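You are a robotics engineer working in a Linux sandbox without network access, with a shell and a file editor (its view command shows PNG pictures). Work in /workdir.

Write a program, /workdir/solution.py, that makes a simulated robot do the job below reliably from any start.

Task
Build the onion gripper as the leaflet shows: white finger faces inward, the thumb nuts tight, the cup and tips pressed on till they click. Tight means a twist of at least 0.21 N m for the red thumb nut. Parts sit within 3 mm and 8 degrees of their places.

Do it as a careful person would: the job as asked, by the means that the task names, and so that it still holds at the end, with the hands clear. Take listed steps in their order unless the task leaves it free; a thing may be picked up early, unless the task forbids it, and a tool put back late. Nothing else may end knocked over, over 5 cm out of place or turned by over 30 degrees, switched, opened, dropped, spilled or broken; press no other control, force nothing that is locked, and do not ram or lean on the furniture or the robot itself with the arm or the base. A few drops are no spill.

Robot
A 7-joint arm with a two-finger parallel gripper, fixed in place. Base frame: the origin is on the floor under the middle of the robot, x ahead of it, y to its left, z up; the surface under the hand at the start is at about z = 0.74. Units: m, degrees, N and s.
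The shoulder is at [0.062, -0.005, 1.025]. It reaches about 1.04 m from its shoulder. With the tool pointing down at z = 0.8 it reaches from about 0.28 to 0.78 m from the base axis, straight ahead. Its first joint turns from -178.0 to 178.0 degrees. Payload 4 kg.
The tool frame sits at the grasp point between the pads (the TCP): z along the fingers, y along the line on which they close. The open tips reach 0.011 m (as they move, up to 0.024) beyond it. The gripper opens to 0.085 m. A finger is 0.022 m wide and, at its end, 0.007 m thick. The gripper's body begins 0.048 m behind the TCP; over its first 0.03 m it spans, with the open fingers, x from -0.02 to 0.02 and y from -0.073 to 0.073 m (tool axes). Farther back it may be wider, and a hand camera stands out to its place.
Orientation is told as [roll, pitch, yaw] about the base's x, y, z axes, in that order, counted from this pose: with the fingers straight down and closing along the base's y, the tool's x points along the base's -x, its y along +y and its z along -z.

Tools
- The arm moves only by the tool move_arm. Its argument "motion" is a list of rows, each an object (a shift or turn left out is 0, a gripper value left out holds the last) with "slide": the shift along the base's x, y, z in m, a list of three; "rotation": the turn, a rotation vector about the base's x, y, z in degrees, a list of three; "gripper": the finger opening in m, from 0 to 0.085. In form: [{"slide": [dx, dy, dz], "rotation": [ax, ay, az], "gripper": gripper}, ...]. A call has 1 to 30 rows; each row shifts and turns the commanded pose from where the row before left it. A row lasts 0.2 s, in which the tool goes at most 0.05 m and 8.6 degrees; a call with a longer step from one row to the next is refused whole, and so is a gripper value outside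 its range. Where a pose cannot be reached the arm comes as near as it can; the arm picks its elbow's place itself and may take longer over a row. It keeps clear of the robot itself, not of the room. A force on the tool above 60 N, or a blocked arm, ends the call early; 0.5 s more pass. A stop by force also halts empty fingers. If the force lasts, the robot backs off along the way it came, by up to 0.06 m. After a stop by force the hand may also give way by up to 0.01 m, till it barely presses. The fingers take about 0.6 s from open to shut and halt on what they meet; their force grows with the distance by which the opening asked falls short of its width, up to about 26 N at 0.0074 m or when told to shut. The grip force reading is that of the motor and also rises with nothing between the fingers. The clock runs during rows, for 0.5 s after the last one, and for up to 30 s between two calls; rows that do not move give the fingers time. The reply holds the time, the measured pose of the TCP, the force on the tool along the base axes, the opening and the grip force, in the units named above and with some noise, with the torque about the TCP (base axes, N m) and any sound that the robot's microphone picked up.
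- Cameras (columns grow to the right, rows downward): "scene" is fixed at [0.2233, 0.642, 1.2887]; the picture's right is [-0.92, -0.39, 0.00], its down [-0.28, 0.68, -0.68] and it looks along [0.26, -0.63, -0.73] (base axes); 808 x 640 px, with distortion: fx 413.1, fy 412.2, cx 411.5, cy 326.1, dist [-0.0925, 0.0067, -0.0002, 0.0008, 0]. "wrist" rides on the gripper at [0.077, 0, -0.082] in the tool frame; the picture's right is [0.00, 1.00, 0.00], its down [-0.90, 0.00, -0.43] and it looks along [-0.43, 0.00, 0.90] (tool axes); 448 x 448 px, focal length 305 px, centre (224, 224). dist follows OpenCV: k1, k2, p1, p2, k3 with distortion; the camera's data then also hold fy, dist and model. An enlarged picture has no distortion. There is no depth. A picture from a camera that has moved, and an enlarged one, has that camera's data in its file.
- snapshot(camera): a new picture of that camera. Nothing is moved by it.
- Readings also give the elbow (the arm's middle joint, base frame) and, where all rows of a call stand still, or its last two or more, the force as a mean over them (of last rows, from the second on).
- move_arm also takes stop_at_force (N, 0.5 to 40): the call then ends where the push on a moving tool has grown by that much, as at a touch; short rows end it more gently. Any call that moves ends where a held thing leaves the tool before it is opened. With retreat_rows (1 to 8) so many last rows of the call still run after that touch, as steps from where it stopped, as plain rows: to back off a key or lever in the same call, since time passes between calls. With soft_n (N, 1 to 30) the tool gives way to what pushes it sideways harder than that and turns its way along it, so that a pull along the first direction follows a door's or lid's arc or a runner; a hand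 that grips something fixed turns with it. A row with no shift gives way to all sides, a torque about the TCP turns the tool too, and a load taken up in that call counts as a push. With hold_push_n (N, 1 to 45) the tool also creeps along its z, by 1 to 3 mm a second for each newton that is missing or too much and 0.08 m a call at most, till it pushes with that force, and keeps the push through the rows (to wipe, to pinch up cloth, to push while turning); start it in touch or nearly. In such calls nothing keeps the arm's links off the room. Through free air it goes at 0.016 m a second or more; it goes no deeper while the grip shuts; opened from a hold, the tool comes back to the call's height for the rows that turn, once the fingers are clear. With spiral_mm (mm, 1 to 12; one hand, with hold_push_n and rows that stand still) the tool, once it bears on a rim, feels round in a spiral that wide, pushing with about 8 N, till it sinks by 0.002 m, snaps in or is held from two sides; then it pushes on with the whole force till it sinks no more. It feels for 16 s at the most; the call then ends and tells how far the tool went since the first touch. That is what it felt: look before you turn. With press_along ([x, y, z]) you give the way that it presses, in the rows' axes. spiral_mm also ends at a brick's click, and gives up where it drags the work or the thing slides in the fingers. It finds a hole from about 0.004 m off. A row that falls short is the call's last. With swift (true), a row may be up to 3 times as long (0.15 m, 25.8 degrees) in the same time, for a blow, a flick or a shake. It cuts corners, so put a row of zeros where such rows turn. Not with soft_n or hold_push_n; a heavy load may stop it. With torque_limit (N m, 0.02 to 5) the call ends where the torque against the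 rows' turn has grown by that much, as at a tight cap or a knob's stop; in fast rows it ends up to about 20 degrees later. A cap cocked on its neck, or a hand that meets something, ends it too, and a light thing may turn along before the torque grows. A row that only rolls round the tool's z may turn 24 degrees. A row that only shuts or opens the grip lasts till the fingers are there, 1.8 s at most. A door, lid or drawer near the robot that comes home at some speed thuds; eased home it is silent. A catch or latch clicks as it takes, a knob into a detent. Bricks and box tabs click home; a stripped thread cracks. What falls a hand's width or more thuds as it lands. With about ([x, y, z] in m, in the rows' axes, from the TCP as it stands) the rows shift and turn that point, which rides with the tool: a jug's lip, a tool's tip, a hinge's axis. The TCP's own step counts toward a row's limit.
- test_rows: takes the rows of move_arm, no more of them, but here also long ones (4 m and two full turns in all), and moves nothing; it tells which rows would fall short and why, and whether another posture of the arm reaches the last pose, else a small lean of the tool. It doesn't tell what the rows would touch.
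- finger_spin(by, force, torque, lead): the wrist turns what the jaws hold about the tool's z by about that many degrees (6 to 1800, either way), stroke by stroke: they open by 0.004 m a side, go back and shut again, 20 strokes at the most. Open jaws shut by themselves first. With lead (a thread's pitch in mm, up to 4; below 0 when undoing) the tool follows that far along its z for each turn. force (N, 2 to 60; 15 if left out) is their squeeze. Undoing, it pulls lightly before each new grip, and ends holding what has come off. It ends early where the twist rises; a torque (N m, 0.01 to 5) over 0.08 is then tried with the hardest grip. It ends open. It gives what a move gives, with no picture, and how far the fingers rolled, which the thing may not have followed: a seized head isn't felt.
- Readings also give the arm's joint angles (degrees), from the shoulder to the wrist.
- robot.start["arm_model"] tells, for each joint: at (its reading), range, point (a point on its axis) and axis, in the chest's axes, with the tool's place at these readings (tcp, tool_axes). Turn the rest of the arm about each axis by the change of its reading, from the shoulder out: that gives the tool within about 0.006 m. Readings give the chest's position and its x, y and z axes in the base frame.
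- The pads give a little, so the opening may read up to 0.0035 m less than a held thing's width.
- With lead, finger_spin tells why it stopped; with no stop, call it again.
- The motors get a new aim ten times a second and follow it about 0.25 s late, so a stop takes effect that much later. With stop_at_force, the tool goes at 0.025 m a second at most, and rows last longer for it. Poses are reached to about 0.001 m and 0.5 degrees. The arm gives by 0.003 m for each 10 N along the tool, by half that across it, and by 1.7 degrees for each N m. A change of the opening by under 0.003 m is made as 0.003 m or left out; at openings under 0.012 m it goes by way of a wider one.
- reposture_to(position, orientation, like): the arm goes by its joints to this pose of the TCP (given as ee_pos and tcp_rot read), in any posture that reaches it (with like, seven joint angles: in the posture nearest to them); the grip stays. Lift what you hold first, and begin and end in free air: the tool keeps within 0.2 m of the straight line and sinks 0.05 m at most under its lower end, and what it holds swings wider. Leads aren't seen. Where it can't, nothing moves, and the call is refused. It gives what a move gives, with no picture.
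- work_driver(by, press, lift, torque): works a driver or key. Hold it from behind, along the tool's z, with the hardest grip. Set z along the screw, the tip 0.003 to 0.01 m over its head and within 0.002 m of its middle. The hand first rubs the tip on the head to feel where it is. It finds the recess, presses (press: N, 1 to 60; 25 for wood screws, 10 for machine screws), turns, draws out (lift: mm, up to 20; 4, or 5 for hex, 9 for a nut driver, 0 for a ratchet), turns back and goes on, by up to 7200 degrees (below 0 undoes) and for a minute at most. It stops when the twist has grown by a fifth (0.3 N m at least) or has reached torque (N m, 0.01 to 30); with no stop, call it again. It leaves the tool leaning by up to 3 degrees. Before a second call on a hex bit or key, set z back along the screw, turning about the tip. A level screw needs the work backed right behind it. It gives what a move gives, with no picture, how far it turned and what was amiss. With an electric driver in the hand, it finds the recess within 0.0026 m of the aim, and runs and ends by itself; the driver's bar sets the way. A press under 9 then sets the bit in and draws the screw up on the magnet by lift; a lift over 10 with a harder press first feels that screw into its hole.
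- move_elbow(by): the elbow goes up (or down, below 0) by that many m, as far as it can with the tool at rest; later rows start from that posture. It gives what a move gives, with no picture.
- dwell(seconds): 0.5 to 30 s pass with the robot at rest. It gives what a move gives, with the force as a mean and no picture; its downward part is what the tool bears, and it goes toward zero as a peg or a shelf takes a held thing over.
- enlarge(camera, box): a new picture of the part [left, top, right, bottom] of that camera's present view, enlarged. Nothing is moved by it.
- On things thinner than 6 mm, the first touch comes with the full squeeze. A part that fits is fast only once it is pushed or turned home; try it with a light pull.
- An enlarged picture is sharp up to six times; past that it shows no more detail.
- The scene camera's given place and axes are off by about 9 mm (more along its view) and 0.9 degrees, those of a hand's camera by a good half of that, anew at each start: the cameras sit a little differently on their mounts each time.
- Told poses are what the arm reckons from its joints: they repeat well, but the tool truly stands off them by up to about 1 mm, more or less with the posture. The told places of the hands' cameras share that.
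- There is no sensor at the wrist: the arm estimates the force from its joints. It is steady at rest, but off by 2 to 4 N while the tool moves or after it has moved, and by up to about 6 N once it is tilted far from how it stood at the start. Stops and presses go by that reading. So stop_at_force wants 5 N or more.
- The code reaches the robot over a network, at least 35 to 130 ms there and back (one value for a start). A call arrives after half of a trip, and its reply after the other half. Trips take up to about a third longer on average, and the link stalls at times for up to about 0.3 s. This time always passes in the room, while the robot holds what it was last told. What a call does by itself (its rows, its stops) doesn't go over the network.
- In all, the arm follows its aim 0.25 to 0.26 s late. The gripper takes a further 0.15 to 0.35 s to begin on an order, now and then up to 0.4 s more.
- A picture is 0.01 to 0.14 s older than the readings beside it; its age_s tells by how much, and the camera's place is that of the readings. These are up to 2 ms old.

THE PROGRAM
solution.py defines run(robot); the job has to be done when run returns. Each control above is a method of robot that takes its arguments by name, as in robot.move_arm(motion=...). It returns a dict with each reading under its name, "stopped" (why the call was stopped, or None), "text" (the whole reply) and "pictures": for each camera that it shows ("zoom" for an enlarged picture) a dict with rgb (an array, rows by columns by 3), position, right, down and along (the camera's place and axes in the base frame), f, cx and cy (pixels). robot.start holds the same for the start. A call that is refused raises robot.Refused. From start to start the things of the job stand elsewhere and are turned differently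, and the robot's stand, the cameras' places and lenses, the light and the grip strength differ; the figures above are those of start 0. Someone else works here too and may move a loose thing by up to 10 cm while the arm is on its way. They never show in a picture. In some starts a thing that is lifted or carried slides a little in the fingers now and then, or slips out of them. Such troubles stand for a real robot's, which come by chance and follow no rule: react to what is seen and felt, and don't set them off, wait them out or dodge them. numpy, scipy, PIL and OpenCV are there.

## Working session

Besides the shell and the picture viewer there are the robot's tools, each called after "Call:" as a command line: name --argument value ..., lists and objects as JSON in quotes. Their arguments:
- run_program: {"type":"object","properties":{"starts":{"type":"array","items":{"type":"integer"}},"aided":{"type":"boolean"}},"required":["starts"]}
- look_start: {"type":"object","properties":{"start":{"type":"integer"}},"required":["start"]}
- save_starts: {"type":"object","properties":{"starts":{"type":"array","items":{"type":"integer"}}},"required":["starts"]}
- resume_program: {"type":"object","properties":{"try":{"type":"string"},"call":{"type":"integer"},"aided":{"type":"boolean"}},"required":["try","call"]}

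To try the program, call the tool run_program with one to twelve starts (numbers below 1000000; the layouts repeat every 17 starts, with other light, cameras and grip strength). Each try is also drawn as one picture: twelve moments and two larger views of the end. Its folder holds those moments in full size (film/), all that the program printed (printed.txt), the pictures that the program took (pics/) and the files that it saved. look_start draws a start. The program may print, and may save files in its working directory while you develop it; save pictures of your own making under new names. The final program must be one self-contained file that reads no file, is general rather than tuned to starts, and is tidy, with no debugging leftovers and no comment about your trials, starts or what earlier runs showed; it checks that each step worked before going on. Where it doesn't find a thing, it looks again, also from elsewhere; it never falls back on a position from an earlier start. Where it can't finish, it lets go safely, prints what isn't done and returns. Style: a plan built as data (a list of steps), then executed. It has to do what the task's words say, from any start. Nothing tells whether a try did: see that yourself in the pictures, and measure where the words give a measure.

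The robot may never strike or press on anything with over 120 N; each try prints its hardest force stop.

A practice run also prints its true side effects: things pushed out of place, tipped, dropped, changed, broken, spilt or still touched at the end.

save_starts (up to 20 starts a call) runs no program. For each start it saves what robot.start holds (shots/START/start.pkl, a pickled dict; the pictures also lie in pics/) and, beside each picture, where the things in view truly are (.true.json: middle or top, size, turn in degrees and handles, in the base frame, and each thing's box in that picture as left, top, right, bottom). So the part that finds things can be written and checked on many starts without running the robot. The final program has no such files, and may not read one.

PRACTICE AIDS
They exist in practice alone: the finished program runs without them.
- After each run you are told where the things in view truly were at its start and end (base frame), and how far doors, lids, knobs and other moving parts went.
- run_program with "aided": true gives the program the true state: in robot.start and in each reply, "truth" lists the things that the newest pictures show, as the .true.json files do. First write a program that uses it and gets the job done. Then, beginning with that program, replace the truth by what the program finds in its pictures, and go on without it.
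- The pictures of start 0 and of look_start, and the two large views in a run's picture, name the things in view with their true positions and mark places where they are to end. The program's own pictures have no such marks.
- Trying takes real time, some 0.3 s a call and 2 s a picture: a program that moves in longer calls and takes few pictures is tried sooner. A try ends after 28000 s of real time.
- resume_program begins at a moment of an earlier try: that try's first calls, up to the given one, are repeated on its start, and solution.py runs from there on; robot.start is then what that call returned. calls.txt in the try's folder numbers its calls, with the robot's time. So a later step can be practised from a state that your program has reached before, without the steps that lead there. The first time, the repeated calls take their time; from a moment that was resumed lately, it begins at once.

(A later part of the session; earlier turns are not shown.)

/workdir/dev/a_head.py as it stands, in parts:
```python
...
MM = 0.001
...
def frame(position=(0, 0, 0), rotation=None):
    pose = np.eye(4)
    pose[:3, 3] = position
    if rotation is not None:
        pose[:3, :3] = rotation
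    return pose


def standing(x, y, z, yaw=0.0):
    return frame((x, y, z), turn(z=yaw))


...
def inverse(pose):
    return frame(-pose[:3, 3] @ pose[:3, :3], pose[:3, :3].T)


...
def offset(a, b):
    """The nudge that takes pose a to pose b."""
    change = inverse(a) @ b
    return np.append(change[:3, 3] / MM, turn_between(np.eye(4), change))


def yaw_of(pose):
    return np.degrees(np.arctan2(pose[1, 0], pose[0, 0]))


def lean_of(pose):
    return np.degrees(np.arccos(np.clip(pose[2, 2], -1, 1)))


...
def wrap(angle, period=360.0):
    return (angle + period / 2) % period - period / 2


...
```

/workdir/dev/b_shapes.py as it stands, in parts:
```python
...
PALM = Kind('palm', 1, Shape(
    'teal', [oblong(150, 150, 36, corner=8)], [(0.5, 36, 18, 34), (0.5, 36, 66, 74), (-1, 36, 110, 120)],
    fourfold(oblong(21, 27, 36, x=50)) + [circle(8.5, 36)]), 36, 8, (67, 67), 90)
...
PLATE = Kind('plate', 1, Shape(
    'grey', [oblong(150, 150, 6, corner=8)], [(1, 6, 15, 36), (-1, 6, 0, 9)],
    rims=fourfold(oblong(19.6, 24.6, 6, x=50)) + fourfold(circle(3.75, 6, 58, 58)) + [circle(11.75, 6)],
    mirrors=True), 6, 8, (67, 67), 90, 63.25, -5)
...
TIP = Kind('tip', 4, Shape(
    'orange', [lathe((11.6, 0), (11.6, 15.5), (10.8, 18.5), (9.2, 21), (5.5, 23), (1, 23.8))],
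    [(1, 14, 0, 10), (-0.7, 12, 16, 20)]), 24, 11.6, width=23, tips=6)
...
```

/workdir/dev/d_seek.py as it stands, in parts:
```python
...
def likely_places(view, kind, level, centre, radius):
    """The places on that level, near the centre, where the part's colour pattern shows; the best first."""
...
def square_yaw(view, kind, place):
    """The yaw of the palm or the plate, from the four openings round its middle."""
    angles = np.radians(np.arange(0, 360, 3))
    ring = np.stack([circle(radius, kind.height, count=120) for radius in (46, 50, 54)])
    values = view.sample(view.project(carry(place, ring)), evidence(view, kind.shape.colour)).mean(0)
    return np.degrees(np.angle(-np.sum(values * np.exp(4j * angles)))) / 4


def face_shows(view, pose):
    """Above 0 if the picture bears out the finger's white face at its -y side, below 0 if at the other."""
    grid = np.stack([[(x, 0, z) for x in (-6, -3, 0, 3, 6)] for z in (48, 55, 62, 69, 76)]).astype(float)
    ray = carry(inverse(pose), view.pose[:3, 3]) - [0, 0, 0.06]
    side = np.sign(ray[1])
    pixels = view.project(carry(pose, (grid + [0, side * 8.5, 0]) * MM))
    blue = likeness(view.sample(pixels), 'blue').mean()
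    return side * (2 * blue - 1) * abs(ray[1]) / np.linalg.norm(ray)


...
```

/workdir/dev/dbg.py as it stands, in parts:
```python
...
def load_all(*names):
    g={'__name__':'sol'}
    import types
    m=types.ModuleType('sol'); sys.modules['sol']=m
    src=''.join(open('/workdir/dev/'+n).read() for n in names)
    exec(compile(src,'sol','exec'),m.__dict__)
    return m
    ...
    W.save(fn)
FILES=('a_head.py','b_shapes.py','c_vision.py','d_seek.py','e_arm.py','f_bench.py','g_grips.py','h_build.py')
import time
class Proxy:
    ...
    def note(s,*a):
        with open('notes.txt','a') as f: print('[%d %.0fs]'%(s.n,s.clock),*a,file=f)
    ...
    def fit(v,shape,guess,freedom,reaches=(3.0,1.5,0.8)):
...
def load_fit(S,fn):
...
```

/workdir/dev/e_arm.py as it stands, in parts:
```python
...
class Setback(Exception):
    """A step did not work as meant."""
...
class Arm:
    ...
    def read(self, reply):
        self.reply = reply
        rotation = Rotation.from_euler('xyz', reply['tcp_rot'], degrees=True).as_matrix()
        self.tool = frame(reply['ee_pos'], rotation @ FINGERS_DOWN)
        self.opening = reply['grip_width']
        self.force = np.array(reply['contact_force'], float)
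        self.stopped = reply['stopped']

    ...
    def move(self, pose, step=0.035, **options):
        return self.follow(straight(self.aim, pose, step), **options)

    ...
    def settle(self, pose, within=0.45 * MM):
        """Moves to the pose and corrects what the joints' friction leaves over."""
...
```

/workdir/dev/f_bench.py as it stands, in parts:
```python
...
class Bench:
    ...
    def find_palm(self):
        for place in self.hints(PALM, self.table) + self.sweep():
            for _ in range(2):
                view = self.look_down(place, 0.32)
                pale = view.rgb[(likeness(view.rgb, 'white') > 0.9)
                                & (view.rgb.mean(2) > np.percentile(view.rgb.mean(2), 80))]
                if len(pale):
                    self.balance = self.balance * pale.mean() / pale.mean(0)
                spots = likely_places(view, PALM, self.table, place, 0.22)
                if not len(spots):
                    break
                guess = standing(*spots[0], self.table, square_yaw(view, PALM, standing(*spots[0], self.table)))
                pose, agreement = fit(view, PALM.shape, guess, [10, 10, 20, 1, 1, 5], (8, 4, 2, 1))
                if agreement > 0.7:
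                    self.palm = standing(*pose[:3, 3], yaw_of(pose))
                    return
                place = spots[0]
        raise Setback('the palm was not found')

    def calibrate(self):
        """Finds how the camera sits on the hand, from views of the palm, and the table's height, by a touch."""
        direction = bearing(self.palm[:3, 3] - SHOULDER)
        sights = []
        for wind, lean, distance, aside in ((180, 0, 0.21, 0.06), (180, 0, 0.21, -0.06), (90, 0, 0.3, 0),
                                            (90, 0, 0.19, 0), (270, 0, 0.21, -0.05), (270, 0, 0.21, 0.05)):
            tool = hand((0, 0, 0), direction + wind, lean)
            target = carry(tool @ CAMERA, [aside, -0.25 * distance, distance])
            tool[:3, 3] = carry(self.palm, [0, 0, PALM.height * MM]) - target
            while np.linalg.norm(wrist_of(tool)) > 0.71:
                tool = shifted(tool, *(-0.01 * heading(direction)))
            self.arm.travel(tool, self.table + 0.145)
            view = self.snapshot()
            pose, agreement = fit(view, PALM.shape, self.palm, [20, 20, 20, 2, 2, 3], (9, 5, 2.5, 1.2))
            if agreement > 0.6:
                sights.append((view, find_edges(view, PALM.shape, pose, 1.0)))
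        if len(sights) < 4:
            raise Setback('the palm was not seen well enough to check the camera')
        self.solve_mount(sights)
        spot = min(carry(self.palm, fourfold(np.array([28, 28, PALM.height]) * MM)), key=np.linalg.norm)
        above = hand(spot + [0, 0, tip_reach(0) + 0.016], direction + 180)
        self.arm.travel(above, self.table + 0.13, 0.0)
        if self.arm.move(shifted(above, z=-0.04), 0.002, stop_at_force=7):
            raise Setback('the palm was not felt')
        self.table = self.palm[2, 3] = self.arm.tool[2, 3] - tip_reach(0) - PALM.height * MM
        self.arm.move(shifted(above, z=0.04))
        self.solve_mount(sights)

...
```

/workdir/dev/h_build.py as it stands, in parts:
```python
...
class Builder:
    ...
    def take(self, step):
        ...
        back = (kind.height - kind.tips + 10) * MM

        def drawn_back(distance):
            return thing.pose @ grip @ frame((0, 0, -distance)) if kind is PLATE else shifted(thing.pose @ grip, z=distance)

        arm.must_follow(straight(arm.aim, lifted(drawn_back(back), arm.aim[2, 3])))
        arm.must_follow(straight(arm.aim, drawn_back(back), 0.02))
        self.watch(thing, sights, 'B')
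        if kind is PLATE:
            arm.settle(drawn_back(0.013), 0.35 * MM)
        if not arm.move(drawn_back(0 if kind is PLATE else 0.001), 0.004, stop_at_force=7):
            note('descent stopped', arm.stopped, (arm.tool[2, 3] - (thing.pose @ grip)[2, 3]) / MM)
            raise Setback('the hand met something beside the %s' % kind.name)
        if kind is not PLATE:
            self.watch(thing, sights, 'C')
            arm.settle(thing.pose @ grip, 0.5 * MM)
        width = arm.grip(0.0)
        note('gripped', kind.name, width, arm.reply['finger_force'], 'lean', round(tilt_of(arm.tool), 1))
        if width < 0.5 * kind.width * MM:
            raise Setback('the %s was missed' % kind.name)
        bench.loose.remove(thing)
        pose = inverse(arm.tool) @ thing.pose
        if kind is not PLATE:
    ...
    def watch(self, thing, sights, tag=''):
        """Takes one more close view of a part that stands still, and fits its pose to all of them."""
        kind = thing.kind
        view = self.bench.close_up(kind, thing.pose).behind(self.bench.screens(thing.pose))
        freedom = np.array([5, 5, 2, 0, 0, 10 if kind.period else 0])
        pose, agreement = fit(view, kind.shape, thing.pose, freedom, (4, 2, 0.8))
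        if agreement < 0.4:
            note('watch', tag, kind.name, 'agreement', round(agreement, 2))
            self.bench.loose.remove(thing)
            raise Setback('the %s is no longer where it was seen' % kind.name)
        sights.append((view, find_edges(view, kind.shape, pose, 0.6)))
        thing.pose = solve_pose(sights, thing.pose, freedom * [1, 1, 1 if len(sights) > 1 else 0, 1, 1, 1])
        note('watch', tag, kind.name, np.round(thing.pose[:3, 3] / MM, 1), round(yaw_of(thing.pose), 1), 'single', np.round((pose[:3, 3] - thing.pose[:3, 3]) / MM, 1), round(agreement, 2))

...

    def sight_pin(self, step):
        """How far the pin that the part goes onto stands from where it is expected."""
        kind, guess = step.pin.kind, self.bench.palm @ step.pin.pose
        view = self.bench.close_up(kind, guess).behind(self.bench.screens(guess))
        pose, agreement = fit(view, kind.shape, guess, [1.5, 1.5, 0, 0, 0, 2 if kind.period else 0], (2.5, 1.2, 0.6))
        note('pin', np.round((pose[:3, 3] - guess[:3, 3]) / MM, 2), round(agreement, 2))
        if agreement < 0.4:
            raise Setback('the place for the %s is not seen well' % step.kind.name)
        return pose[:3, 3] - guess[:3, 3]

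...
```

View /workdir/pics/a.png

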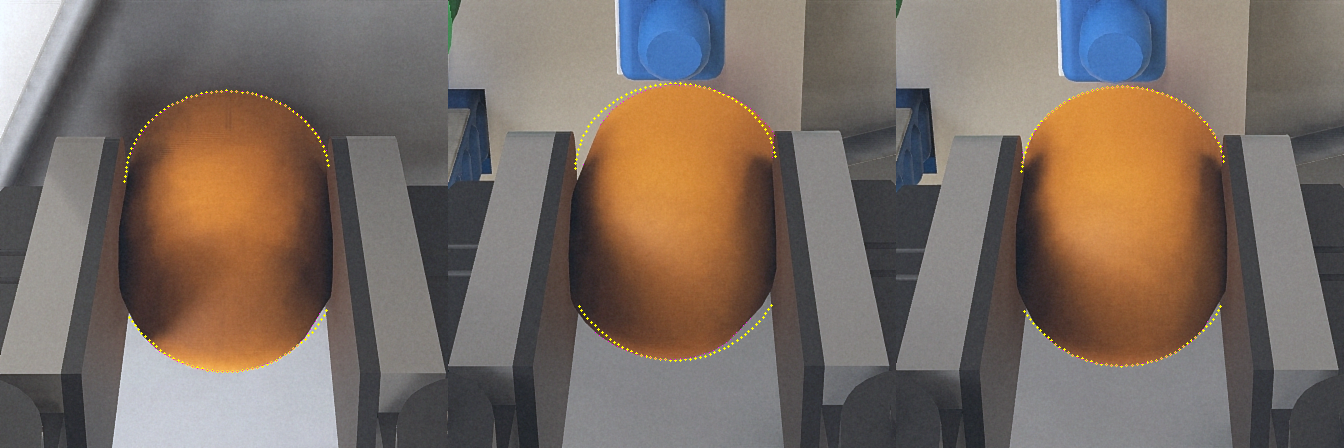

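```bash
cd /workdir/dev; cat > ed.py <<'E'
def sub(fn,a,b,n=1):
    fn='/workdir/dev/'+fn
    s=open(fn).read(); assert s.count(a)>=1,(fn,a); open(fn,'w').write(s.replace(a,b) if n==0 else s.replace(a,b,n))
def between(fn,a,b,new):
    fn='/workdir/dev/'+fn
    s=open(fn).read(); i=s.index(a); j=s.index(b,i) if b else len(s); open(fn,'w').write(s[:i]+new+s[j:])
E
python3 - <<'E'
from ed import *
sub('d_seek.py',"def face_shows(view, pose):",'''def locate(view, kind, near, radius, freedom):
    """The palm or the plate within the radius of a pose: its pose, with the nearest yaw, and the agreement."""
    fits = [(near, 0.0)]
    for x, y in likely_places(view, kind, near[2, 3], near[:2, 3], radius)[:3]:
        yaw = square_yaw(view, kind, standing(x, y, near[2, 3]))
        guess = standing(x, y, near[2, 3], yaw_of(near) + wrap(yaw - yaw_of(near), 90))
        fits.append(fit(view, kind.shape, guess, freedom, (8, 4, 2, 1)))
        if fits[-1][1] > 0.8:
            break
    return max(fits, key=lambda result: result[1])


def face_shows(view, pose):''')
between('f_bench.py',"                spots = likely_places(view, PALM, self.table, place, 0.22)","        raise Setback('the palm was not found')",'''                pose, agreement = locate(view, PALM, standing(*place, self.table), 0.22, [10, 10, 20, 1, 1, 5])
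                if agreement > 0.7:
                    self.palm = standing(*pose[:3, 3], yaw_of(pose))
                    return
                if not agreement:
                    break
                place = pose[:2, 3]
''')
sub('f_bench.py',"fit(view, PALM.shape, self.palm, [20, 20, 20, 2, 2, 3], (9, 5, 2.5, 1.2))","locate(view, PALM, self.palm, 0.04, [20, 20, 20, 2, 2, 3])")
between('h_build.py',"        if kind is PLATE:\n            arm.settle(drawn_back(0.013)","        if kind is not PLATE:\n            self.watch","""        for aside in (0, 0.7, -0.7) if kind is PLATE else (0,):
            miss = frame((aside * MM, 0, 0))
            if kind is PLATE:
                arm.settle(drawn_back(0.013) @ miss, 0.35 * MM)
            if arm.move(drawn_back(0 if kind is PLATE else 0.001) @ miss, 0.004, stop_at_force=7):
                break
            note('descent stopped', np.round(offset(thing.pose @ grip, arm.tool), 2))
        else:
            raise Setback('the hand met something beside the %s' % kind.name)
""")
between('h_build.py',"        if agreement < 0.4:\n            raise Setback('the %s is not seen well in the hand'","    def sight_pin","""        if agreement < 0.75:
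            turned, better = fit(view, kind.shape, guess, [3, 3, 5, 15, 15, 5 if kind.period else 0], (6, 4, 2, 0.8))
            note('   loose', np.round(offset(guess, turned), 2), round(better, 2))
            if better > agreement + 0.15 and lean_of(inverse(guess) @ turned) > 4:
                held.pose = inverse(view.tool) @ turned
                raise Setback('the %s has turned in the hand' % kind.name)
        if agreement < 0.4:
            raise Setback('the %s is not seen well in the hand' % kind.name)
        held.pose = inverse(view.tool) @ pose

""")
E
cat > t15.py <<'E'
import sys; sys.path.insert(0,'/workdir/dev')
from dbg import *
S=load_all(*FILES)
from sol import *
import glob
for fn in sorted(glob.glob('/workdir/runs/021_start15/fits/*calib*')):
    d=load_fit(S,fn); p,q=locate(d['view'],PALM,d['guess'],0.04,[20,20,20,2,2,3]); print(np.round(offset(d['guess'],p),1),q)
for fn in sorted(glob.glob('/workdir/runs/021_start0/fits/05*held_TIP*')):
    d=load_fit(S,fn); p,q=fit(d['view'],TIP.shape,d['guess'],[3,3,5,15,15,0],(6,4,2,.8)); print(np.round(offset(d['guess'],p),1),q,d['res'][1])
E
python3 t15.py
```

```text
[ 1.6  1.4  2.1  0.1 -0.   0.2] 0.9831932773109243
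[ 1.8 -0.6  2.4 -0.1  0.   0. ] 0.9912023460410557
[ 0.6 11.1  2.3  0.3  0.1  0.2] 0.9868852459016394
[ 1.3 10.4  2.5  0.3  0.3  0.1] 0.986737400530504
[12.   1.2  2.2  0.1 -0.5  0.1] 0.9858757062146892
[11.3  0.4  2.2  0.1 -0.3  0.1] 0.9831460674157303
[ 0.6  1.4 -1.2  9.  -0.1  0. ] 0.8461538461538461 0.5825242718446602
[ 0.4  0.1 -0.2  0.8  0.9 -0. ] 0.8666666666666667 0.8666666666666667
[ 0.   0.1 -0.1  0.7  0.5 -0. ] 0.8952380952380953 0.9047619047619048
[ 0.8 -0.2 -0.3 -0.9  2.6 -0. ] 0.883495145631068 0.875
[-0.1 -0.1 -0.2 -1.2  1.7  0. ] 0.9809523809523809 0.970873786407767
[ 0.7 -0.1  0.  -0.3  0.5 -0. ] 0.8725490196078431 0.8725490196078431
[ 0.  -0.1 -0.2 -0.5  1.1  0. ] 0.9514563106796117 0.9607843137254902
```

Call:
run_program --starts '[20,6,7,8,9,10,11,12,14,15,16]'

```text
start 20: the program ran to its end; ended at 704 s after 607 calls; force stops 0; side effects: none; picture: runs/022_start20/film.png
truly, at the start (base frame, m): gripper palm middle [0.568, 0.239, 0.774], turned 148.0 degrees; bellows finger middle [0.385, 0.573, 0.791], turned 52.0 degrees; bellows finger middle [0.467, 0.519, 0.791], turned -134.0 degrees; bellows finger middle [0.488, 0.474, 0.791], turned -46.0 degrees; bellows finger middle [0.532, 0.43, 0.791], turned -46.0 degrees; spacer sleeve middle [0.693, 0.111, 0.751], turned -45.0 degrees; spacer sleeve middle [0.737, 0.067, 0.751], turned -45.0 degrees; spacer sleeve middle [0.792, 0.029, 0.751], turned 38.0 degrees; spacer sleeve middle [0.824, -0.021, 0.751], turned -45.0 degrees; suction stem middle [0.447, 0.613, 0.771], turned -22.0 degrees; clamp plate middle [0.846, 0.133, 0.761], turned -45.0 degrees; red thumb nut middle [0.652, 0.07, 0.752], turned -45.0 degrees; finger tip middle [0.302, 0.466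, 0.756], turned -46.0 degrees; red thumb nut middle [0.696, 0.026, 0.752], turned -45.0 degrees; finger tip middle [0.373, 0.419, 0.756], turned 78.0 degrees; red thumb nut middle [0.74, -0.018, 0.752], turned -45.0 degrees
truly, at the end (base frame, m): gripper palm middle [0.568, 0.239, 0.774], turned 148.0 degrees; bellows finger middle [0.595, 0.281, 0.811], turned -32.0 degrees; bellows finger middle [0.542, 0.196, 0.811], turned 148.0 degrees; bellows finger middle [0.526, 0.265, 0.811], turned 58.0 degrees; bellows finger middle [0.611, 0.212, 0.811], turned -122.0 degrees; suction stem middle [0.568, 0.238, 0.795], turned -54.0 degrees; clamp plate middle [0.569, 0.238, 0.793], turned 58.0 degrees; red thumb nut middle [0.549, 0.319, 0.809], turned 56.0 degrees; finger tip middle [0.611, 0.212, 0.862], turned -47.0 degrees; red thumb nut middle [0.488, 0.22, 0.809], turned 73.0 degrees; finger tip middle [0.526, 0.265, 0.862], turned 62.0 degrees; red thumb nut middle [0.648, 0.257, 0.809], turned 74.0 degrees; finger tip middle [0.542, 0.196, 0.862], turned -123.0 degrees; red thumb nut middle [0.587, 0.159, 0.809], turned 129.0 degrees; finger tip middle [0.595, 0.281, 0.862], turned -122.0 degrees; suction cup middle [0.568, 0.238, 0.833], turned -89.0 degrees
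sleeve 4 136 the sleeve is no longer where it was seen
real 515 cpu 57

start 6: the program ran to its end; ended at 703 s after 584 calls; force stops 0; side effects: none; picture: runs/022_start6/film.png
truly, at the start (base frame, m): gripper palm middle [0.458, 0.213, 0.774], turned -56.0 degrees; bellows finger middle [0.369, 0.513, 0.791], turned 115.0 degrees; bellows finger middle [0.292, 0.534, 0.791], turned -98.0 degrees; bellows finger middle [0.413, 0.471, 0.791], turned -47.0 degrees; bellows finger middle [0.455, 0.425, 0.791], turned -47.0 degrees; spacer sleeve middle [0.623, 0.108, 0.751], turned -43.0 degrees; spacer sleeve middle [0.669, 0.065, 0.751], turned -43.0 degrees; spacer sleeve middle [0.701, 0.053, 0.751], turned 23.0 degrees; spacer sleeve middle [0.759, -0.019, 0.751], turned -43.0 degrees; suction stem middle [0.305, 0.481, 0.775], turned -47.0 degrees; clamp plate middle [0.776, 0.135, 0.761], turned -43.0 degrees; red thumb nut middle [0.584, 0.066, 0.752], turned -43.0 degrees; finger tip middle [0.253, 0.5, 0.756], turned 165.0 degrees; red thumb nut middle [0.629, 0.023, 0.752], turned -43.0 degrees; finger tip middle [0.317, 0.433, 0.756], turned 56.0 degrees; red thumb nut middle [0.674, -0.019, 0.752], turned -43.0 degrees
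truly, at the end (base frame, m): gripper palm middle [0.458, 0.213, 0.774], turned -56.0 degrees; bellows finger middle [0.431, 0.254, 0.811], turned 34.0 degrees; bellows finger middle [0.416, 0.184, 0.811], turned 124.0 degrees; bellows finger middle [0.5, 0.241, 0.811], turned -56.0 degrees; bellows finger middle [0.486, 0.171, 0.811], turned -146.0 degrees; suction stem middle [0.458, 0.212, 0.795], turned -88.0 degrees; clamp plate middle [0.459, 0.212, 0.793], turned 35.0 degrees; red thumb nut middle [0.539, 0.197, 0.81], turned -161.0 degrees; finger tip middle [0.486, 0.171, 0.862], turned 124.0 degrees; red thumb nut middle [0.443, 0.132, 0.809], turned 40.0 degrees; finger tip middle [0.5, 0.241, 0.862], turned 29.0 degrees; red thumb nut middle [0.474, 0.293, 0.809], turned 110.0 degrees; finger tip middle [0.416, 0.184, 0.862], turned -163.0 degrees; red thumb nut middle [0.378, 0.228, 0.809], turned 57.0 degrees; finger tip middle [0.431, 0.254, 0.862], turned -59.0 degrees; suction cup middle [0.458, 0.212, 0.833], turned -103.0 degrees
real 492 cpu 61

start 7: the program ran to its end; ended at 690 s after 578 calls; force stops 0; side effects: none; picture: runs/022_start7/film.png
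truly, at the start (base frame, m): gripper palm middle [0.515, 0.166, 0.774], turned 78.0 degrees; bellows finger middle [0.366, 0.493, 0.791], turned -144.0 degrees; bellows finger middle [0.3, 0.446, 0.791], turned -59.0 degrees; bellows finger middle [0.455, 0.43, 0.791], turned -45.0 degrees; bellows finger middle [0.499, 0.386, 0.791], turned -45.0 degrees; spacer sleeve middle [0.658, 0.075, 0.751], turned -45.0 degrees; spacer sleeve middle [0.701, 0.031, 0.751], turned -45.0 degrees; spacer sleeve middle [0.745, -0.012, 0.751], turned -45.0 degrees; spacer sleeve middle [0.816, -0.066, 0.751], turned -55.0 degrees; suction stem middle [0.347, 0.406, 0.775], turned 152.0 degrees; clamp plate middle [0.811, 0.097, 0.761], turned -45.0 degrees; red thumb nut middle [0.617, 0.034, 0.752], turned -45.0 degrees; finger tip middle [0.268, 0.418, 0.756], turned -45.0 degrees; red thumb nut middle [0.66, -0.01, 0.752], turned -45.0 degrees; finger tip middle [0.296, 0.386, 0.756], turned -150.0 degrees; red thumb nut middle [0.704, -0.053, 0.752], turned -45.0 degrees
truly, at the end (base frame, m): gripper palm middle [0.515, 0.166, 0.774], turned 78.0 degrees; bellows finger middle [0.466, 0.177, 0.811], turned 78.0 degrees; bellows finger middle [0.505, 0.118, 0.811], turned 168.0 degrees; bellows finger middle [0.564, 0.156, 0.811], turned -102.0 degrees; bellows finger middle [0.526, 0.215, 0.811], turned -12.0 degrees; suction stem middle [0.515, 0.166, 0.795], turned 80.0 degrees; clamp plate middle [0.516, 0.166, 0.793], turned -12.0 degrees; red thumb nut middle [0.446, 0.122, 0.809], turned 63.0 degrees; finger tip middle [0.466, 0.177, 0.862], turned -75.0 degrees; red thumb nut middle [0.584, 0.211, 0.809], turned 90.0 degrees; finger tip middle [0.505, 0.118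, 0.862], turned 138.0 degrees; red thumb nut middle [0.47, 0.235, 0.81], turned -69.0 degrees; finger tip middle [0.564, 0.156, 0.862], turned -12.0 degrees; red thumb nut middle [0.56, 0.098, 0.809], turned 12.0 degrees; finger tip middle [0.526, 0.215, 0.862], turned -101.0 degrees; suction cup middle [0.515, 0.166, 0.833], turned -58.0 degrees
real 488 cpu 53

start 8: the program ran to its end; ended at 757 s after 621 calls; force stops 0; side effects: none; picture: runs/022_start8/film.png
truly, at the start (base frame, m): gripper palm middle [0.403, 0.216, 0.774], turned 128.0 degrees; bellows finger middle [0.188, 0.513, 0.791], turned -4.0 degrees; bellows finger middle [0.257, 0.477, 0.791], turned 57.0 degrees; bellows finger middle [0.351, 0.47, 0.791], turned -45.0 degrees; bellows finger middle [0.394, 0.426, 0.791], turned -45.0 degrees; spacer sleeve middle [0.552, 0.11, 0.751], turned -45.0 degrees; spacer sleeve middle [0.595, 0.066, 0.751], turned -45.0 degrees; spacer sleeve middle [0.625, 0.023, 0.751], turned -178.0 degrees; spacer sleeve middle [0.666, -0.025, 0.751], turned 124.0 degrees; suction stem middle [0.32, 0.591, 0.771], turned -54.0 degrees; clamp plate middle [0.705, 0.132, 0.761], turned -45.0 degrees; red thumb nut middle [0.511, 0.069, 0.752], turned -45.0 degrees; finger tip middle [0.286, 0.551, 0.756], turned -174.0 degrees; red thumb nut middle [0.554, 0.025, 0.752], turned -45.0 degrees; finger tip middle [0.298, 0.456, 0.756], turned -176.0 degrees; red thumb nut middle [0.598, -0.018, 0.752], turned -45.0 degrees
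truly, at the end (base frame, m): gripper palm middle [0.403, 0.216, 0.774], turned 128.0 degrees; bellows finger middle [0.435, 0.176, 0.811], turned -142.0 degrees; bellows finger middle [0.373, 0.255, 0.811], turned 38.0 degrees; bellows finger middle [0.364, 0.186, 0.811], turned 128.0 degrees; bellows finger middle [0.442, 0.247, 0.811], turned -52.0 degrees; suction stem middle [0.404, 0.216, 0.795], turned -76.0 degrees; clamp plate middle [0.403, 0.215, 0.793], turned -52.0 degrees; red thumb nut middle [0.485, 0.206, 0.809], turned 112.0 degrees; finger tip middle [0.435, 0.176, 0.862], turned 150.0 degrees; red thumb nut middle [0.393, 0.135, 0.809], turned 44.0 degrees; finger tip middle [0.442, 0.247, 0.862], turned 71.0 degrees; red thumb nut middle [0.413, 0.298, 0.809], turned 108.0 degrees; finger tip middle [0.373, 0.255, 0.862], turned -67.0 degrees; red thumb nut middle [0.322, 0.226, 0.809], turned 62.0 degrees; finger tip middle [0.364, 0.186, 0.862], turned -156.0 degrees; suction cup middle [0.404, 0.216, 0.833], turned -112.0 degrees
tip 1 491 the tip did not go in
real 583 cpu 64

start 9: the program ran to its end; ended at 687 s after 598 calls; force stops 0; side effects: none; picture: runs/022_start9/film.png
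truly, at the start (base frame, m): gripper palm middle [0.537, 0.247, 0.774], turned -27.0 degrees; bellows finger middle [0.283, 0.491, 0.791], turned 100.0 degrees; bellows finger middle [0.383, 0.522, 0.791], turned -46.0 degrees; bellows finger middle [0.426, 0.477, 0.791], turned -46.0 degrees; bellows finger middle [0.469, 0.432, 0.791], turned -46.0 degrees; spacer sleeve middle [0.622, 0.11, 0.751], turned -45.0 degrees; spacer sleeve middle [0.666, 0.066, 0.751], turned -45.0 degrees; spacer sleeve middle [0.71, 0.007, 0.751], turned -134.0 degrees; spacer sleeve middle [0.752, -0.007, 0.751], turned -166.0 degrees; suction stem middle [0.339, 0.462, 0.775], turned 65.0 degrees; clamp plate middle [0.776, 0.132, 0.761], turned -45.0 degrees; red thumb nut middle [0.581, 0.069, 0.752], turned -45.0 degrees; finger tip middle [0.239, 0.471, 0.756], turned -46.0 degrees; red thumb nut middle [0.625, 0.025, 0.752], turned -45.0 degrees; finger tip middle [0.319, 0.548, 0.756], turned 10.0 degrees; red thumb nut middle [0.669, -0.018, 0.752], turned -45.0 degrees
truly, at the end (base frame, m): gripper palm middle [0.537, 0.247, 0.774], turned -27.0 degrees; bellows finger middle [0.492, 0.271, 0.811], turned 63.0 degrees; bellows finger middle [0.514, 0.203, 0.811], turned 153.0 degrees; bellows finger middle [0.559, 0.292, 0.811], turned -27.0 degrees; bellows finger middle [0.581, 0.225, 0.811], turned -117.0 degrees; suction stem middle [0.537, 0.248, 0.795], turned 69.0 degrees; clamp plate middle [0.536, 0.247, 0.793], turned 63.0 degrees; red thumb nut middle [0.562, 0.169, 0.809], turned 41.0 degrees; finger tip middle [0.514, 0.203, 0.862], turned -148.0 degrees; red thumb nut middle [0.459, 0.222, 0.809], turned 82.0 degrees; finger tip middle [0.492,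 0.271, 0.862], turned 13.0 degrees; red thumb nut middle [0.615, 0.273, 0.81], turned -45.0 degrees; finger tip middle [0.559, 0.292, 0.862], turned -134.0 degrees; red thumb nut middle [0.511, 0.325, 0.809], turned 59.0 degrees; finger tip middle [0.581, 0.225, 0.862], turned -29.0 degrees; suction cup middle [0.537, 0.248, 0.833], turned -73.0 degrees
real 502 cpu 60

start 10: the program ran to its end; ended at 751 s after 580 calls; force stops 0; side effects: none; picture: runs/022_start10/film.png
truly, at the start (base frame, m): gripper palm middle [0.548, 0.135, 0.774], turned 37.0 degrees; bellows finger middle [0.445, 0.473, 0.787], turned -28.0 degrees; bellows finger middle [0.392, 0.398, 0.791], turned -164.0 degrees; bellows finger middle [0.457, 0.364, 0.791], turned -45.0 degrees; bellows finger middle [0.5, 0.32, 0.791], turned -45.0 degrees; spacer sleeve middle [0.658, 0.005, 0.751], turned -45.0 degrees; spacer sleeve middle [0.701, -0.039, 0.751], turned -45.0 degrees; spacer sleeve middle [0.804, -0.153, 0.751], turned 88.0 degrees; spacer sleeve middle [0.711, -0.075, 0.751], turned -150.0 degrees; suction stem middle [0.315, 0.373, 0.775], turned -4.0 degrees; clamp plate middle [0.811, 0.026, 0.761], turned -45.0 degrees; red thumb nut middle [0.617, -0.037, 0.752], turned -45.0 degrees; finger tip middle [0.27, 0.352, 0.756], turned -45.0 degrees; red thumb nut middle [0.66, -0.08, 0.752], turned -45.0 degrees; finger tip middle [0.365, 0.332, 0.756], turned 95.0 degrees; red thumb nut middle [0.704, -0.124, 0.752], turned -45.0 degrees
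truly, at the end (base frame, m): gripper palm middle [0.548, 0.135, 0.774], turned 37.0 degrees; bellows finger middle [0.578, 0.095, 0.811], turned -143.0 degrees; bellows finger middle [0.519, 0.175, 0.811], turned 37.0 degrees; bellows finger middle [0.588, 0.164, 0.811], turned -53.0 degrees; bellows finger middle [0.509, 0.105, 0.811], turned 127.0 degrees; suction stem middle [0.548, 0.134, 0.795], turned -42.0 degrees; clamp plate middle [0.549, 0.135, 0.793], turned 36.0 degrees; red thumb nut middle [0.56, 0.216, 0.809], turned 46.0 degrees; finger tip middle [0.588, 0.164, 0.862], turned -158.0 degrees; red thumb nut middle [0.467, 0.147, 0.809], turned 88.0 degrees; finger tip middle [0.519, 0.175, 0.862], turned 87.0 degrees; red thumb nut middle [0.536, 0.054, 0.809], turned 74.0 degrees; finger tip middle [0.578, 0.095, 0.862], turned -54.0 degrees; red thumb nut middle [0.629, 0.123, 0.809], turned 61.0 degrees; finger tip middle [0.509, 0.105, 0.862], turned -129.0 degrees; suction cup middle [0.548, 0.134, 0.833], turned -98.0 degrees
real 520 cpu 55

start 11: the program ran to its end; ended at 763 s after 636 calls; force stops 0; side effects: none; picture: runs/022_start11/film.png
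truly, at the start (base frame, m): gripper palm middle [0.59, 0.249, 0.774], turned -21.0 degrees; bellows finger middle [0.39, 0.55, 0.791], turned 0.0 degrees; bellows finger middle [0.433, 0.526, 0.791], turned -45.0 degrees; bellows finger middle [0.492, 0.47, 0.791], turned -45.0 degrees; bellows finger middle [0.536, 0.426, 0.791], turned -45.0 degrees; spacer sleeve middle [0.693, 0.111, 0.751], turned -45.0 degrees; spacer sleeve middle [0.737, 0.067, 0.751], turned -45.0 degrees; spacer sleeve middle [0.781, 0.023, 0.751], turned -45.0 degrees; spacer sleeve middle [0.856, -0.032, 0.751], turned 94.0 degrees; suction stem middle [0.384, 0.476, 0.775], turned -45.0 degrees; clamp plate middle [0.846, 0.133, 0.761], turned -45.0 degrees; red thumb nut middle [0.652, 0.07, 0.752], turned -45.0 degrees; finger tip middle [0.336, 0.498, 0.756], turned 24.0 degrees; red thumb nut middle [0.696, 0.026, 0.752], turned -45.0 degrees; finger tip middle [0.379, 0.417, 0.756], turned -153.0 degrees; red thumb nut middle [0.74, -0.018, 0.752], turned -45.0 degrees
truly, at the end (base frame, m): gripper palm middle [0.59, 0.249, 0.774], turned -21.0 degrees; bellows finger middle [0.543, 0.267, 0.811], turned 69.0 degrees; bellows finger middle [0.572, 0.203, 0.811], turned 159.0 degrees; bellows finger middle [0.609, 0.296, 0.811], turned -21.0 degrees; bellows finger middle [0.637, 0.232, 0.811], turned -111.0 degrees; suction stem middle [0.59, 0.25, 0.795], turned -81.0 degrees; clamp plate middle [0.591, 0.249, 0.793], turned -21.0 degrees; red thumb nut middle [0.557, 0.324, 0.809], turned 57.0 degrees; finger tip middle [0.637, 0.232, 0.862], turned 44.0 degrees; red thumb nut middle [0.515, 0.216, 0.809], turned 70.0 degrees; finger tip middle [0.543, 0.267, 0.862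], turned -140.0 degrees; red thumb nut middle [0.665, 0.282, 0.809], turned 70.0 degrees; finger tip middle [0.572, 0.203, 0.862], turned -111.0 degrees; red thumb nut middle [0.623, 0.174, 0.809], turned 130.0 degrees; finger tip middle [0.609, 0.296, 0.862], turned -111.0 degrees; suction cup middle [0.59, 0.25, 0.833], turned -67.0 degrees
finger 1 191 the finger has turned in the hand
real 559 cpu 59

start 12: the program ran to its end; ended at 686 s after 585 calls; force stops 0; side effects: none; picture: runs/022_start12/film.png
truly, at the start (base frame, m): gripper palm middle [0.461, 0.28, 0.774], turned 146.0 degrees; bellows finger middle [0.292, 0.586, 0.791], turned 1.0 degrees; bellows finger middle [0.406, 0.605, 0.791], turned -57.0 degrees; bellows finger middle [0.421, 0.54, 0.791], turned -45.0 degrees; bellows finger middle [0.465, 0.497, 0.791], turned -45.0 degrees; spacer sleeve middle [0.611, 0.168, 0.751], turned -44.0 degrees; spacer sleeve middle [0.656, 0.125, 0.751], turned -44.0 degrees; spacer sleeve middle [0.678, 0.08, 0.751], turned 132.0 degrees; spacer sleeve middle [0.746, 0.04, 0.751], turned -44.0 degrees; suction stem middle [0.31, 0.52, 0.775], turned 170.0 degrees; clamp plate middle [0.764, 0.194, 0.761], turned -44.0 degrees; red thumb nut middle [0.571, 0.126, 0.752], turned -44.0 degrees; finger tip middle [0.361, 0.696, 0.752], turned -86.0 degrees; red thumb nut middle [0.616, 0.083, 0.752], turned -44.0 degrees; finger tip middle [0.314, 0.641, 0.756], turned -13.0 degrees; red thumb nut middle [0.661, 0.04, 0.752], turned -44.0 degrees
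truly, at the end (base frame, m): gripper palm middle [0.461, 0.28, 0.774], turned 146.0 degrees; bellows finger middle [0.42, 0.308, 0.811], turned 56.0 degrees; bellows finger middle [0.433, 0.239, 0.811], turned 146.0 degrees; bellows finger middle [0.489, 0.322, 0.811], turned -34.0 degrees; bellows finger middle [0.503, 0.252, 0.811], turned -124.0 degrees; clamp plate middle [0.462, 0.281, 0.793], turned 56.0 degrees; red thumb nut middle [0.381, 0.265, 0.809], turned 62.0 degrees; finger tip middle [0.433, 0.239, 0.862], turned -115.0 degrees; red thumb nut middle [0.476, 0.2, 0.81], turned -162.0 degrees; finger tip middle [0.42, 0.308, 0.862], turned -32.0 degrees; red thumb nut middle [0.446, 0.361, 0.809], turned 66.0 degrees; finger tip middle [0.503, 0.252, 0.862], turned -50.0 degrees; red thumb nut middle [0.542, 0.296, 0.809], turned 72.0 degrees; finger tip middle [0.489, 0.322, 0.862], turned -124.0 degrees; suction cup middle [0.461, 0.281, 0.833], turned -94.0 degrees; finger tray middle [0.352, 0.509, 0.746], turned -46.0 degrees
real 494 cpu 59

start 14: the program ran to its end; ended at 743 s after 624 calls; force stops 0; side effects: none; picture: runs/022_start14/film.png
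truly, at the start (base frame, m): gripper palm middle [0.458, -0.229, 0.774], turned -98.0 degrees; bellows finger middle [0.572, 0.104, 0.791], turned -80.0 degrees; bellows finger middle [0.545, 0.052, 0.791], turned -90.0 degrees; bellows finger middle [0.545, -0.01, 0.791], turned -90.0 degrees; bellows finger middle [0.544, -0.072, 0.791], turned -90.0 degrees; suction stem middle [0.47, 0.127, 0.775], turned -143.0 degrees; clamp plate middle [0.542, -0.505, 0.761], turned -90.0 degrees; red thumb nut middle [0.36, -0.412, 0.752], turned -90.0 degrees; finger tip middle [0.396, 0.055, 0.756], turned 177.0 degrees; red thumb nut middle [0.36, -0.474, 0.752], turned -90.0 degrees; finger tip middle [0.463, 0.067, 0.756], turned 111.0 degrees; red thumb nut middle [0.36, -0.536, 0.752], turned -90.0 degrees; finger tip middle [0.405, -0.009, 0.756], turned -90.0 degrees; red thumb nut middle [0.36, -0.598, 0.752], turned -90.0 degrees; finger tip middle [0.404, -0.071, 0.756], turned -90.0 degrees; suction cup middle [0.473, -0.028, 0.759], turned -90.0 degrees
truly, at the end (base frame, m): gripper palm middle [0.458, -0.229, 0.774], turned -98.0 degrees; bellows finger middle [0.452, -0.279, 0.811], turned 172.0 degrees; bellows finger middle [0.409, -0.222, 0.811], turned 82.0 degrees; bellows finger middle [0.508, -0.237, 0.811], turned -98.0 degrees; bellows finger middle [0.466, -0.179, 0.811], turned -8.0 degrees; suction stem middle [0.459, -0.229, 0.795], turned 178.0 degrees; clamp plate middle [0.458, -0.23, 0.793], turned -8.0 degrees; red thumb nut middle [0.507, -0.295, 0.81], turned 170.0 degrees; finger tip middle [0.452, -0.279, 0.862], turned 151.0 degrees; red thumb nut middle [0.393, -0.279, 0.809], turned 28.0 degrees; finger tip middle [0.409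, -0.222, 0.862], turned 0.0 degrees; red thumb nut middle [0.524, -0.18, 0.809], turned 13.0 degrees; finger tip middle [0.508, -0.237, 0.862], turned 172.0 degrees; red thumb nut middle [0.409, -0.164, 0.809], turned 42.0 degrees; finger tip middle [0.466, -0.179, 0.862], turned -82.0 degrees; suction cup middle [0.459, -0.229, 0.833], turned -143.0 degrees
real 558 cpu 64

start 15: the program ran to its end; ended at 336 s after 284 calls; force stops 0; side effects: none; picture: runs/022_start15/film.png
truly, at the start (base frame, m): gripper palm middle [0.605, 0.17, 0.774], turned -147.0 degrees; bellows finger middle [0.386, 0.403, 0.791], turned 148.0 degrees; bellows finger middle [0.484, 0.5, 0.791], turned -40.0 degrees; bellows finger middle [0.531, 0.461, 0.791], turned -40.0 degrees; bellows finger middle [0.579, 0.421, 0.791], turned -40.0 degrees; spacer sleeve middle [0.728, 0.075, 0.751], turned -45.0 degrees; spacer sleeve middle [0.772, 0.031, 0.751], turned -45.0 degrees; spacer sleeve middle [0.796, -0.005, 0.751], turned -92.0 degrees; spacer sleeve middle [0.837, -0.049, 0.751], turned -116.0 degrees; suction stem middle [0.443, 0.432, 0.775], turned -125.0 degrees; clamp plate middle [0.882, 0.097, 0.761], turned -45.0 degrees; red thumb nut middle [0.687, 0.034, 0.752], turned -45.0 degrees; finger tip middle [0.435, 0.54, 0.756], turned -129.0 degrees; red thumb nut middle [0.731, -0.01, 0.752], turned -45.0 degrees; finger tip middle [0.398, 0.507, 0.756], turned 0.0 degrees; red thumb nut middle [0.775, -0.053, 0.752], turned -45.0 degrees
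truly, at the end (base frame, m): gripper palm middle [0.605, 0.17, 0.774], turned -147.0 degrees; bellows finger middle [0.632, 0.128, 0.811], turned -147.0 degrees; bellows finger middle [0.646, 0.197, 0.811], turned -57.0 degrees; bellows finger middle [0.563, 0.142, 0.811], turned 124.0 degrees; bellows finger middle [0.578, 0.212, 0.811], turned 33.0 degrees; spacer sleeve middle [0.622, 0.251, 0.783], turned -27.0 degrees; spacer sleeve middle [0.524, 0.187, 0.783], turned -7.0 degrees; spacer sleeve middle [0.588, 0.09, 0.783], turned -108.0 degrees; spacer sleeve middle [0.684, 0.153, 0.783], turned -129.0 degrees; suction stem middle [0.604, 0.17, 0.795], turned -150.0 degrees; clamp plate middle [0.882, 0.097, 0.761], turned -45.0 degrees; red thumb nut middle [0.687, 0.034, 0.752], turned -45.0 degrees; finger tip middle [0.435, 0.54, 0.756], turned -129.0 degrees; red thumb nut middle [0.731, -0.01, 0.752], turned -45.0 degrees; finger tip middle [0.398, 0.507, 0.756], turned 0.0 degrees; red thumb nut middle [0.775, -0.053, 0.752], turned -45.0 degrees
plate 281 there is no way to take a plate
plate 282 there is no way to take a plate
plate 283 there is no way to take a plate
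real 211 cpu 22

start 16: the program ran to its end; ended at 740 s after 642 calls; force stops 0; side effects: none; picture: runs/022_start16/film.png
truly, at the start (base frame, m): gripper palm middle [0.583, 0.4, 0.774], turned -34.0 degrees; bellows finger middle [0.331, 0.655, 0.791], turned 53.0 degrees; bellows finger middle [0.421, 0.61, 0.791], turned -48.0 degrees; bellows finger middle [0.457, 0.576, 0.791], turned -45.0 degrees; bellows finger middle [0.5, 0.532, 0.791], turned -45.0 degrees; spacer sleeve middle [0.658, 0.217, 0.751], turned -45.0 degrees; spacer sleeve middle [0.701, 0.173, 0.751], turned -45.0 degrees; spacer sleeve middle [0.763, 0.107, 0.751], turned 116.0 degrees; spacer sleeve middle [0.789, 0.085, 0.751], turned -45.0 degrees; suction stem middle [0.278, 0.598, 0.775], turned 61.0 degrees; clamp plate middle [0.811, 0.239, 0.761], turned -45.0 degrees; red thumb nut middle [0.617, 0.176, 0.752], turned -45.0 degrees; finger tip middle [0.343, 0.527, 0.756], turned 153.0 degrees; red thumb nut middle [0.66, 0.132, 0.752], turned -45.0 degrees; finger tip middle [0.408, 0.68, 0.756], turned -112.0 degrees; red thumb nut middle [0.704, 0.088, 0.752], turned -45.0 degrees
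truly, at the end (base frame, m): gripper palm middle [0.583, 0.4, 0.774], turned -34.0 degrees; bellows finger middle [0.555, 0.358, 0.811], turned 146.0 degrees; bellows finger middle [0.541, 0.427, 0.811], turned 56.0 degrees; bellows finger middle [0.611, 0.441, 0.811], turned -34.0 degrees; bellows finger middle [0.625, 0.372, 0.811], turned -124.0 degrees; suction stem middle [0.583, 0.4, 0.795], turned 27.0 degrees; clamp plate middle [0.583, 0.399, 0.793], turned 57.0 degrees; red thumb nut middle [0.502, 0.384, 0.809], turned 50.0 degrees; finger tip middle [0.407, 0.681, 0.759], turned -110.0 degrees; red thumb nut middle [0.599, 0.319, 0.809], turned 35.0 degrees; red thumb nut middle [0.567, 0.48, 0.809], turned 156.0 degrees; finger tip middle [0.541, 0.427, 0.862], turned -34.0 degrees; suction cup middle [0.583, 0.4, 0.833], turned -93.0 degrees; finger tray middle [0.385, 0.548, 0.746], turned -45.0 degrees; gripper leaflet middle [0.781, 0.616, 0.873], turned -39.0 degrees
finger 2 192 there is no way to take a finger
tip 4 607 the place for the tip is not seen well
tip 4 627 the tip has turned in the hand
tip 4 641 the tip is no longer where it was seen
real 521 cpu 58
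```

```bash
cd /workdir; ls; ls dev; wc -l dev/*.py; cat dev/cfg.txt; cat solution.py
```

```text
__pycache__
dev
lib0.py
m1.py
m2.py
mont.py
pics
runs
shots
solution.py
start0
__pycache__
a_head.py
b_shapes.py
c_vision.py
cfg.txt
d_seek.py
dbg.py
e_arm.py
ed.py
f_bench.py
g_grips.py
h_build.py
head.py
m13.pkl
old1
show.py
sol_dev.py
t1.py
t10.py
t11.py
t12.py
t13.py
t14.py
t15.py
t2.py
t3.py
t4.py
t5.py
t6.py
t7.py
t8.py
t9.py
   83 dev/a_head.py
  105 dev/b_shapes.py
  191 dev/c_vision.py
   89 dev/d_seek.py
   76 dev/dbg.py
  181 dev/e_arm.py
    6 dev/ed.py
  199 dev/f_bench.py
   76 dev/g_grips.py
  376 dev/h_build.py
    7 dev/head.py
   13 dev/show.py
   35 dev/sol_dev.py
   25 dev/t1.py
   15 dev/t10.py
   23 dev/t11.py
    9 dev/t12.py
   11 dev/t13.py
   10 dev/t14.py
    9 dev/t15.py
   27 dev/t2.py
   34 dev/t3.py
   21 dev/t4.py
    4 dev/t5.py
   15 dev/t6.py
   12 dev/t7.py
   26 dev/t8.py
   20 dev/t9.py
 1698 total
{'quick':1}
import sys; sys.path.insert(0,'/workdir/dev')
from dbg import *
import traceback, os
S=load_all(*FILES)
from sol import *
def run(robot):
    t0=time.time(); c0=time.process_time()
    P=Proxy(robot); S.note=P.note
    b=Builder(P); k0=0; P.builder=b; hook_fits(S,P)
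    cfg=eval(open('/workdir/dev/cfg.txt').read()); S.DEV.update(cfg)
    try:
        if cfg.get('state'): k0=load_state(S,b,P,cfg['state'])
        else:
            b.bench.find_palm(); b.bench.calibrate()
            P.note('palm',b.bench.palm[:3,3],yaw_of(b.bench.palm),'mount',np.round(b.bench.mount[:3,3]*1000,2),np.round(turn_between(np.eye(4),b.bench.mount),2))
        lost=[]
        for k in range(k0,min(len(PLAN),cfg.get('until',99))):
            save_state(S,b,P,k,'state%02d.pkl'%k)
            st=PLAN[k]; P.note('=====',st.name)
            if b.bench.missing(st.kind)<=lost.count(st.kind): P.note('SKIP'); continue
            for a in range(3):
                try:
                    b.perform(st); break
                except Setback as e:
                    P.note('SETBACK',st.name,e,'tool',np.round(b.arm.tool[:3,3],3)); print(st.name,P.n,str(e)[:50])
                    save_state(S,b,P,k,'setback%d.pkl'%P.n)
                    b.recover()
                    if 'slipped' in str(e):
                        lost.append(st.kind); P.snapshot(camera='scene'); b.bench.look_down(b.arm.tool[:2,3])
                        if b.bench.missing(st.kind)<=lost.count(st.kind): break
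            else: break
        save_state(S,b,P,k+1,'state%02d.pkl'%(k+1))
    except Exception:
        P.note(traceback.format_exc()); print(traceback.format_exc()[-300:])
    print('real %.0f cpu %.0f'%(time.time()-t0,time.process_time()-c0))
```

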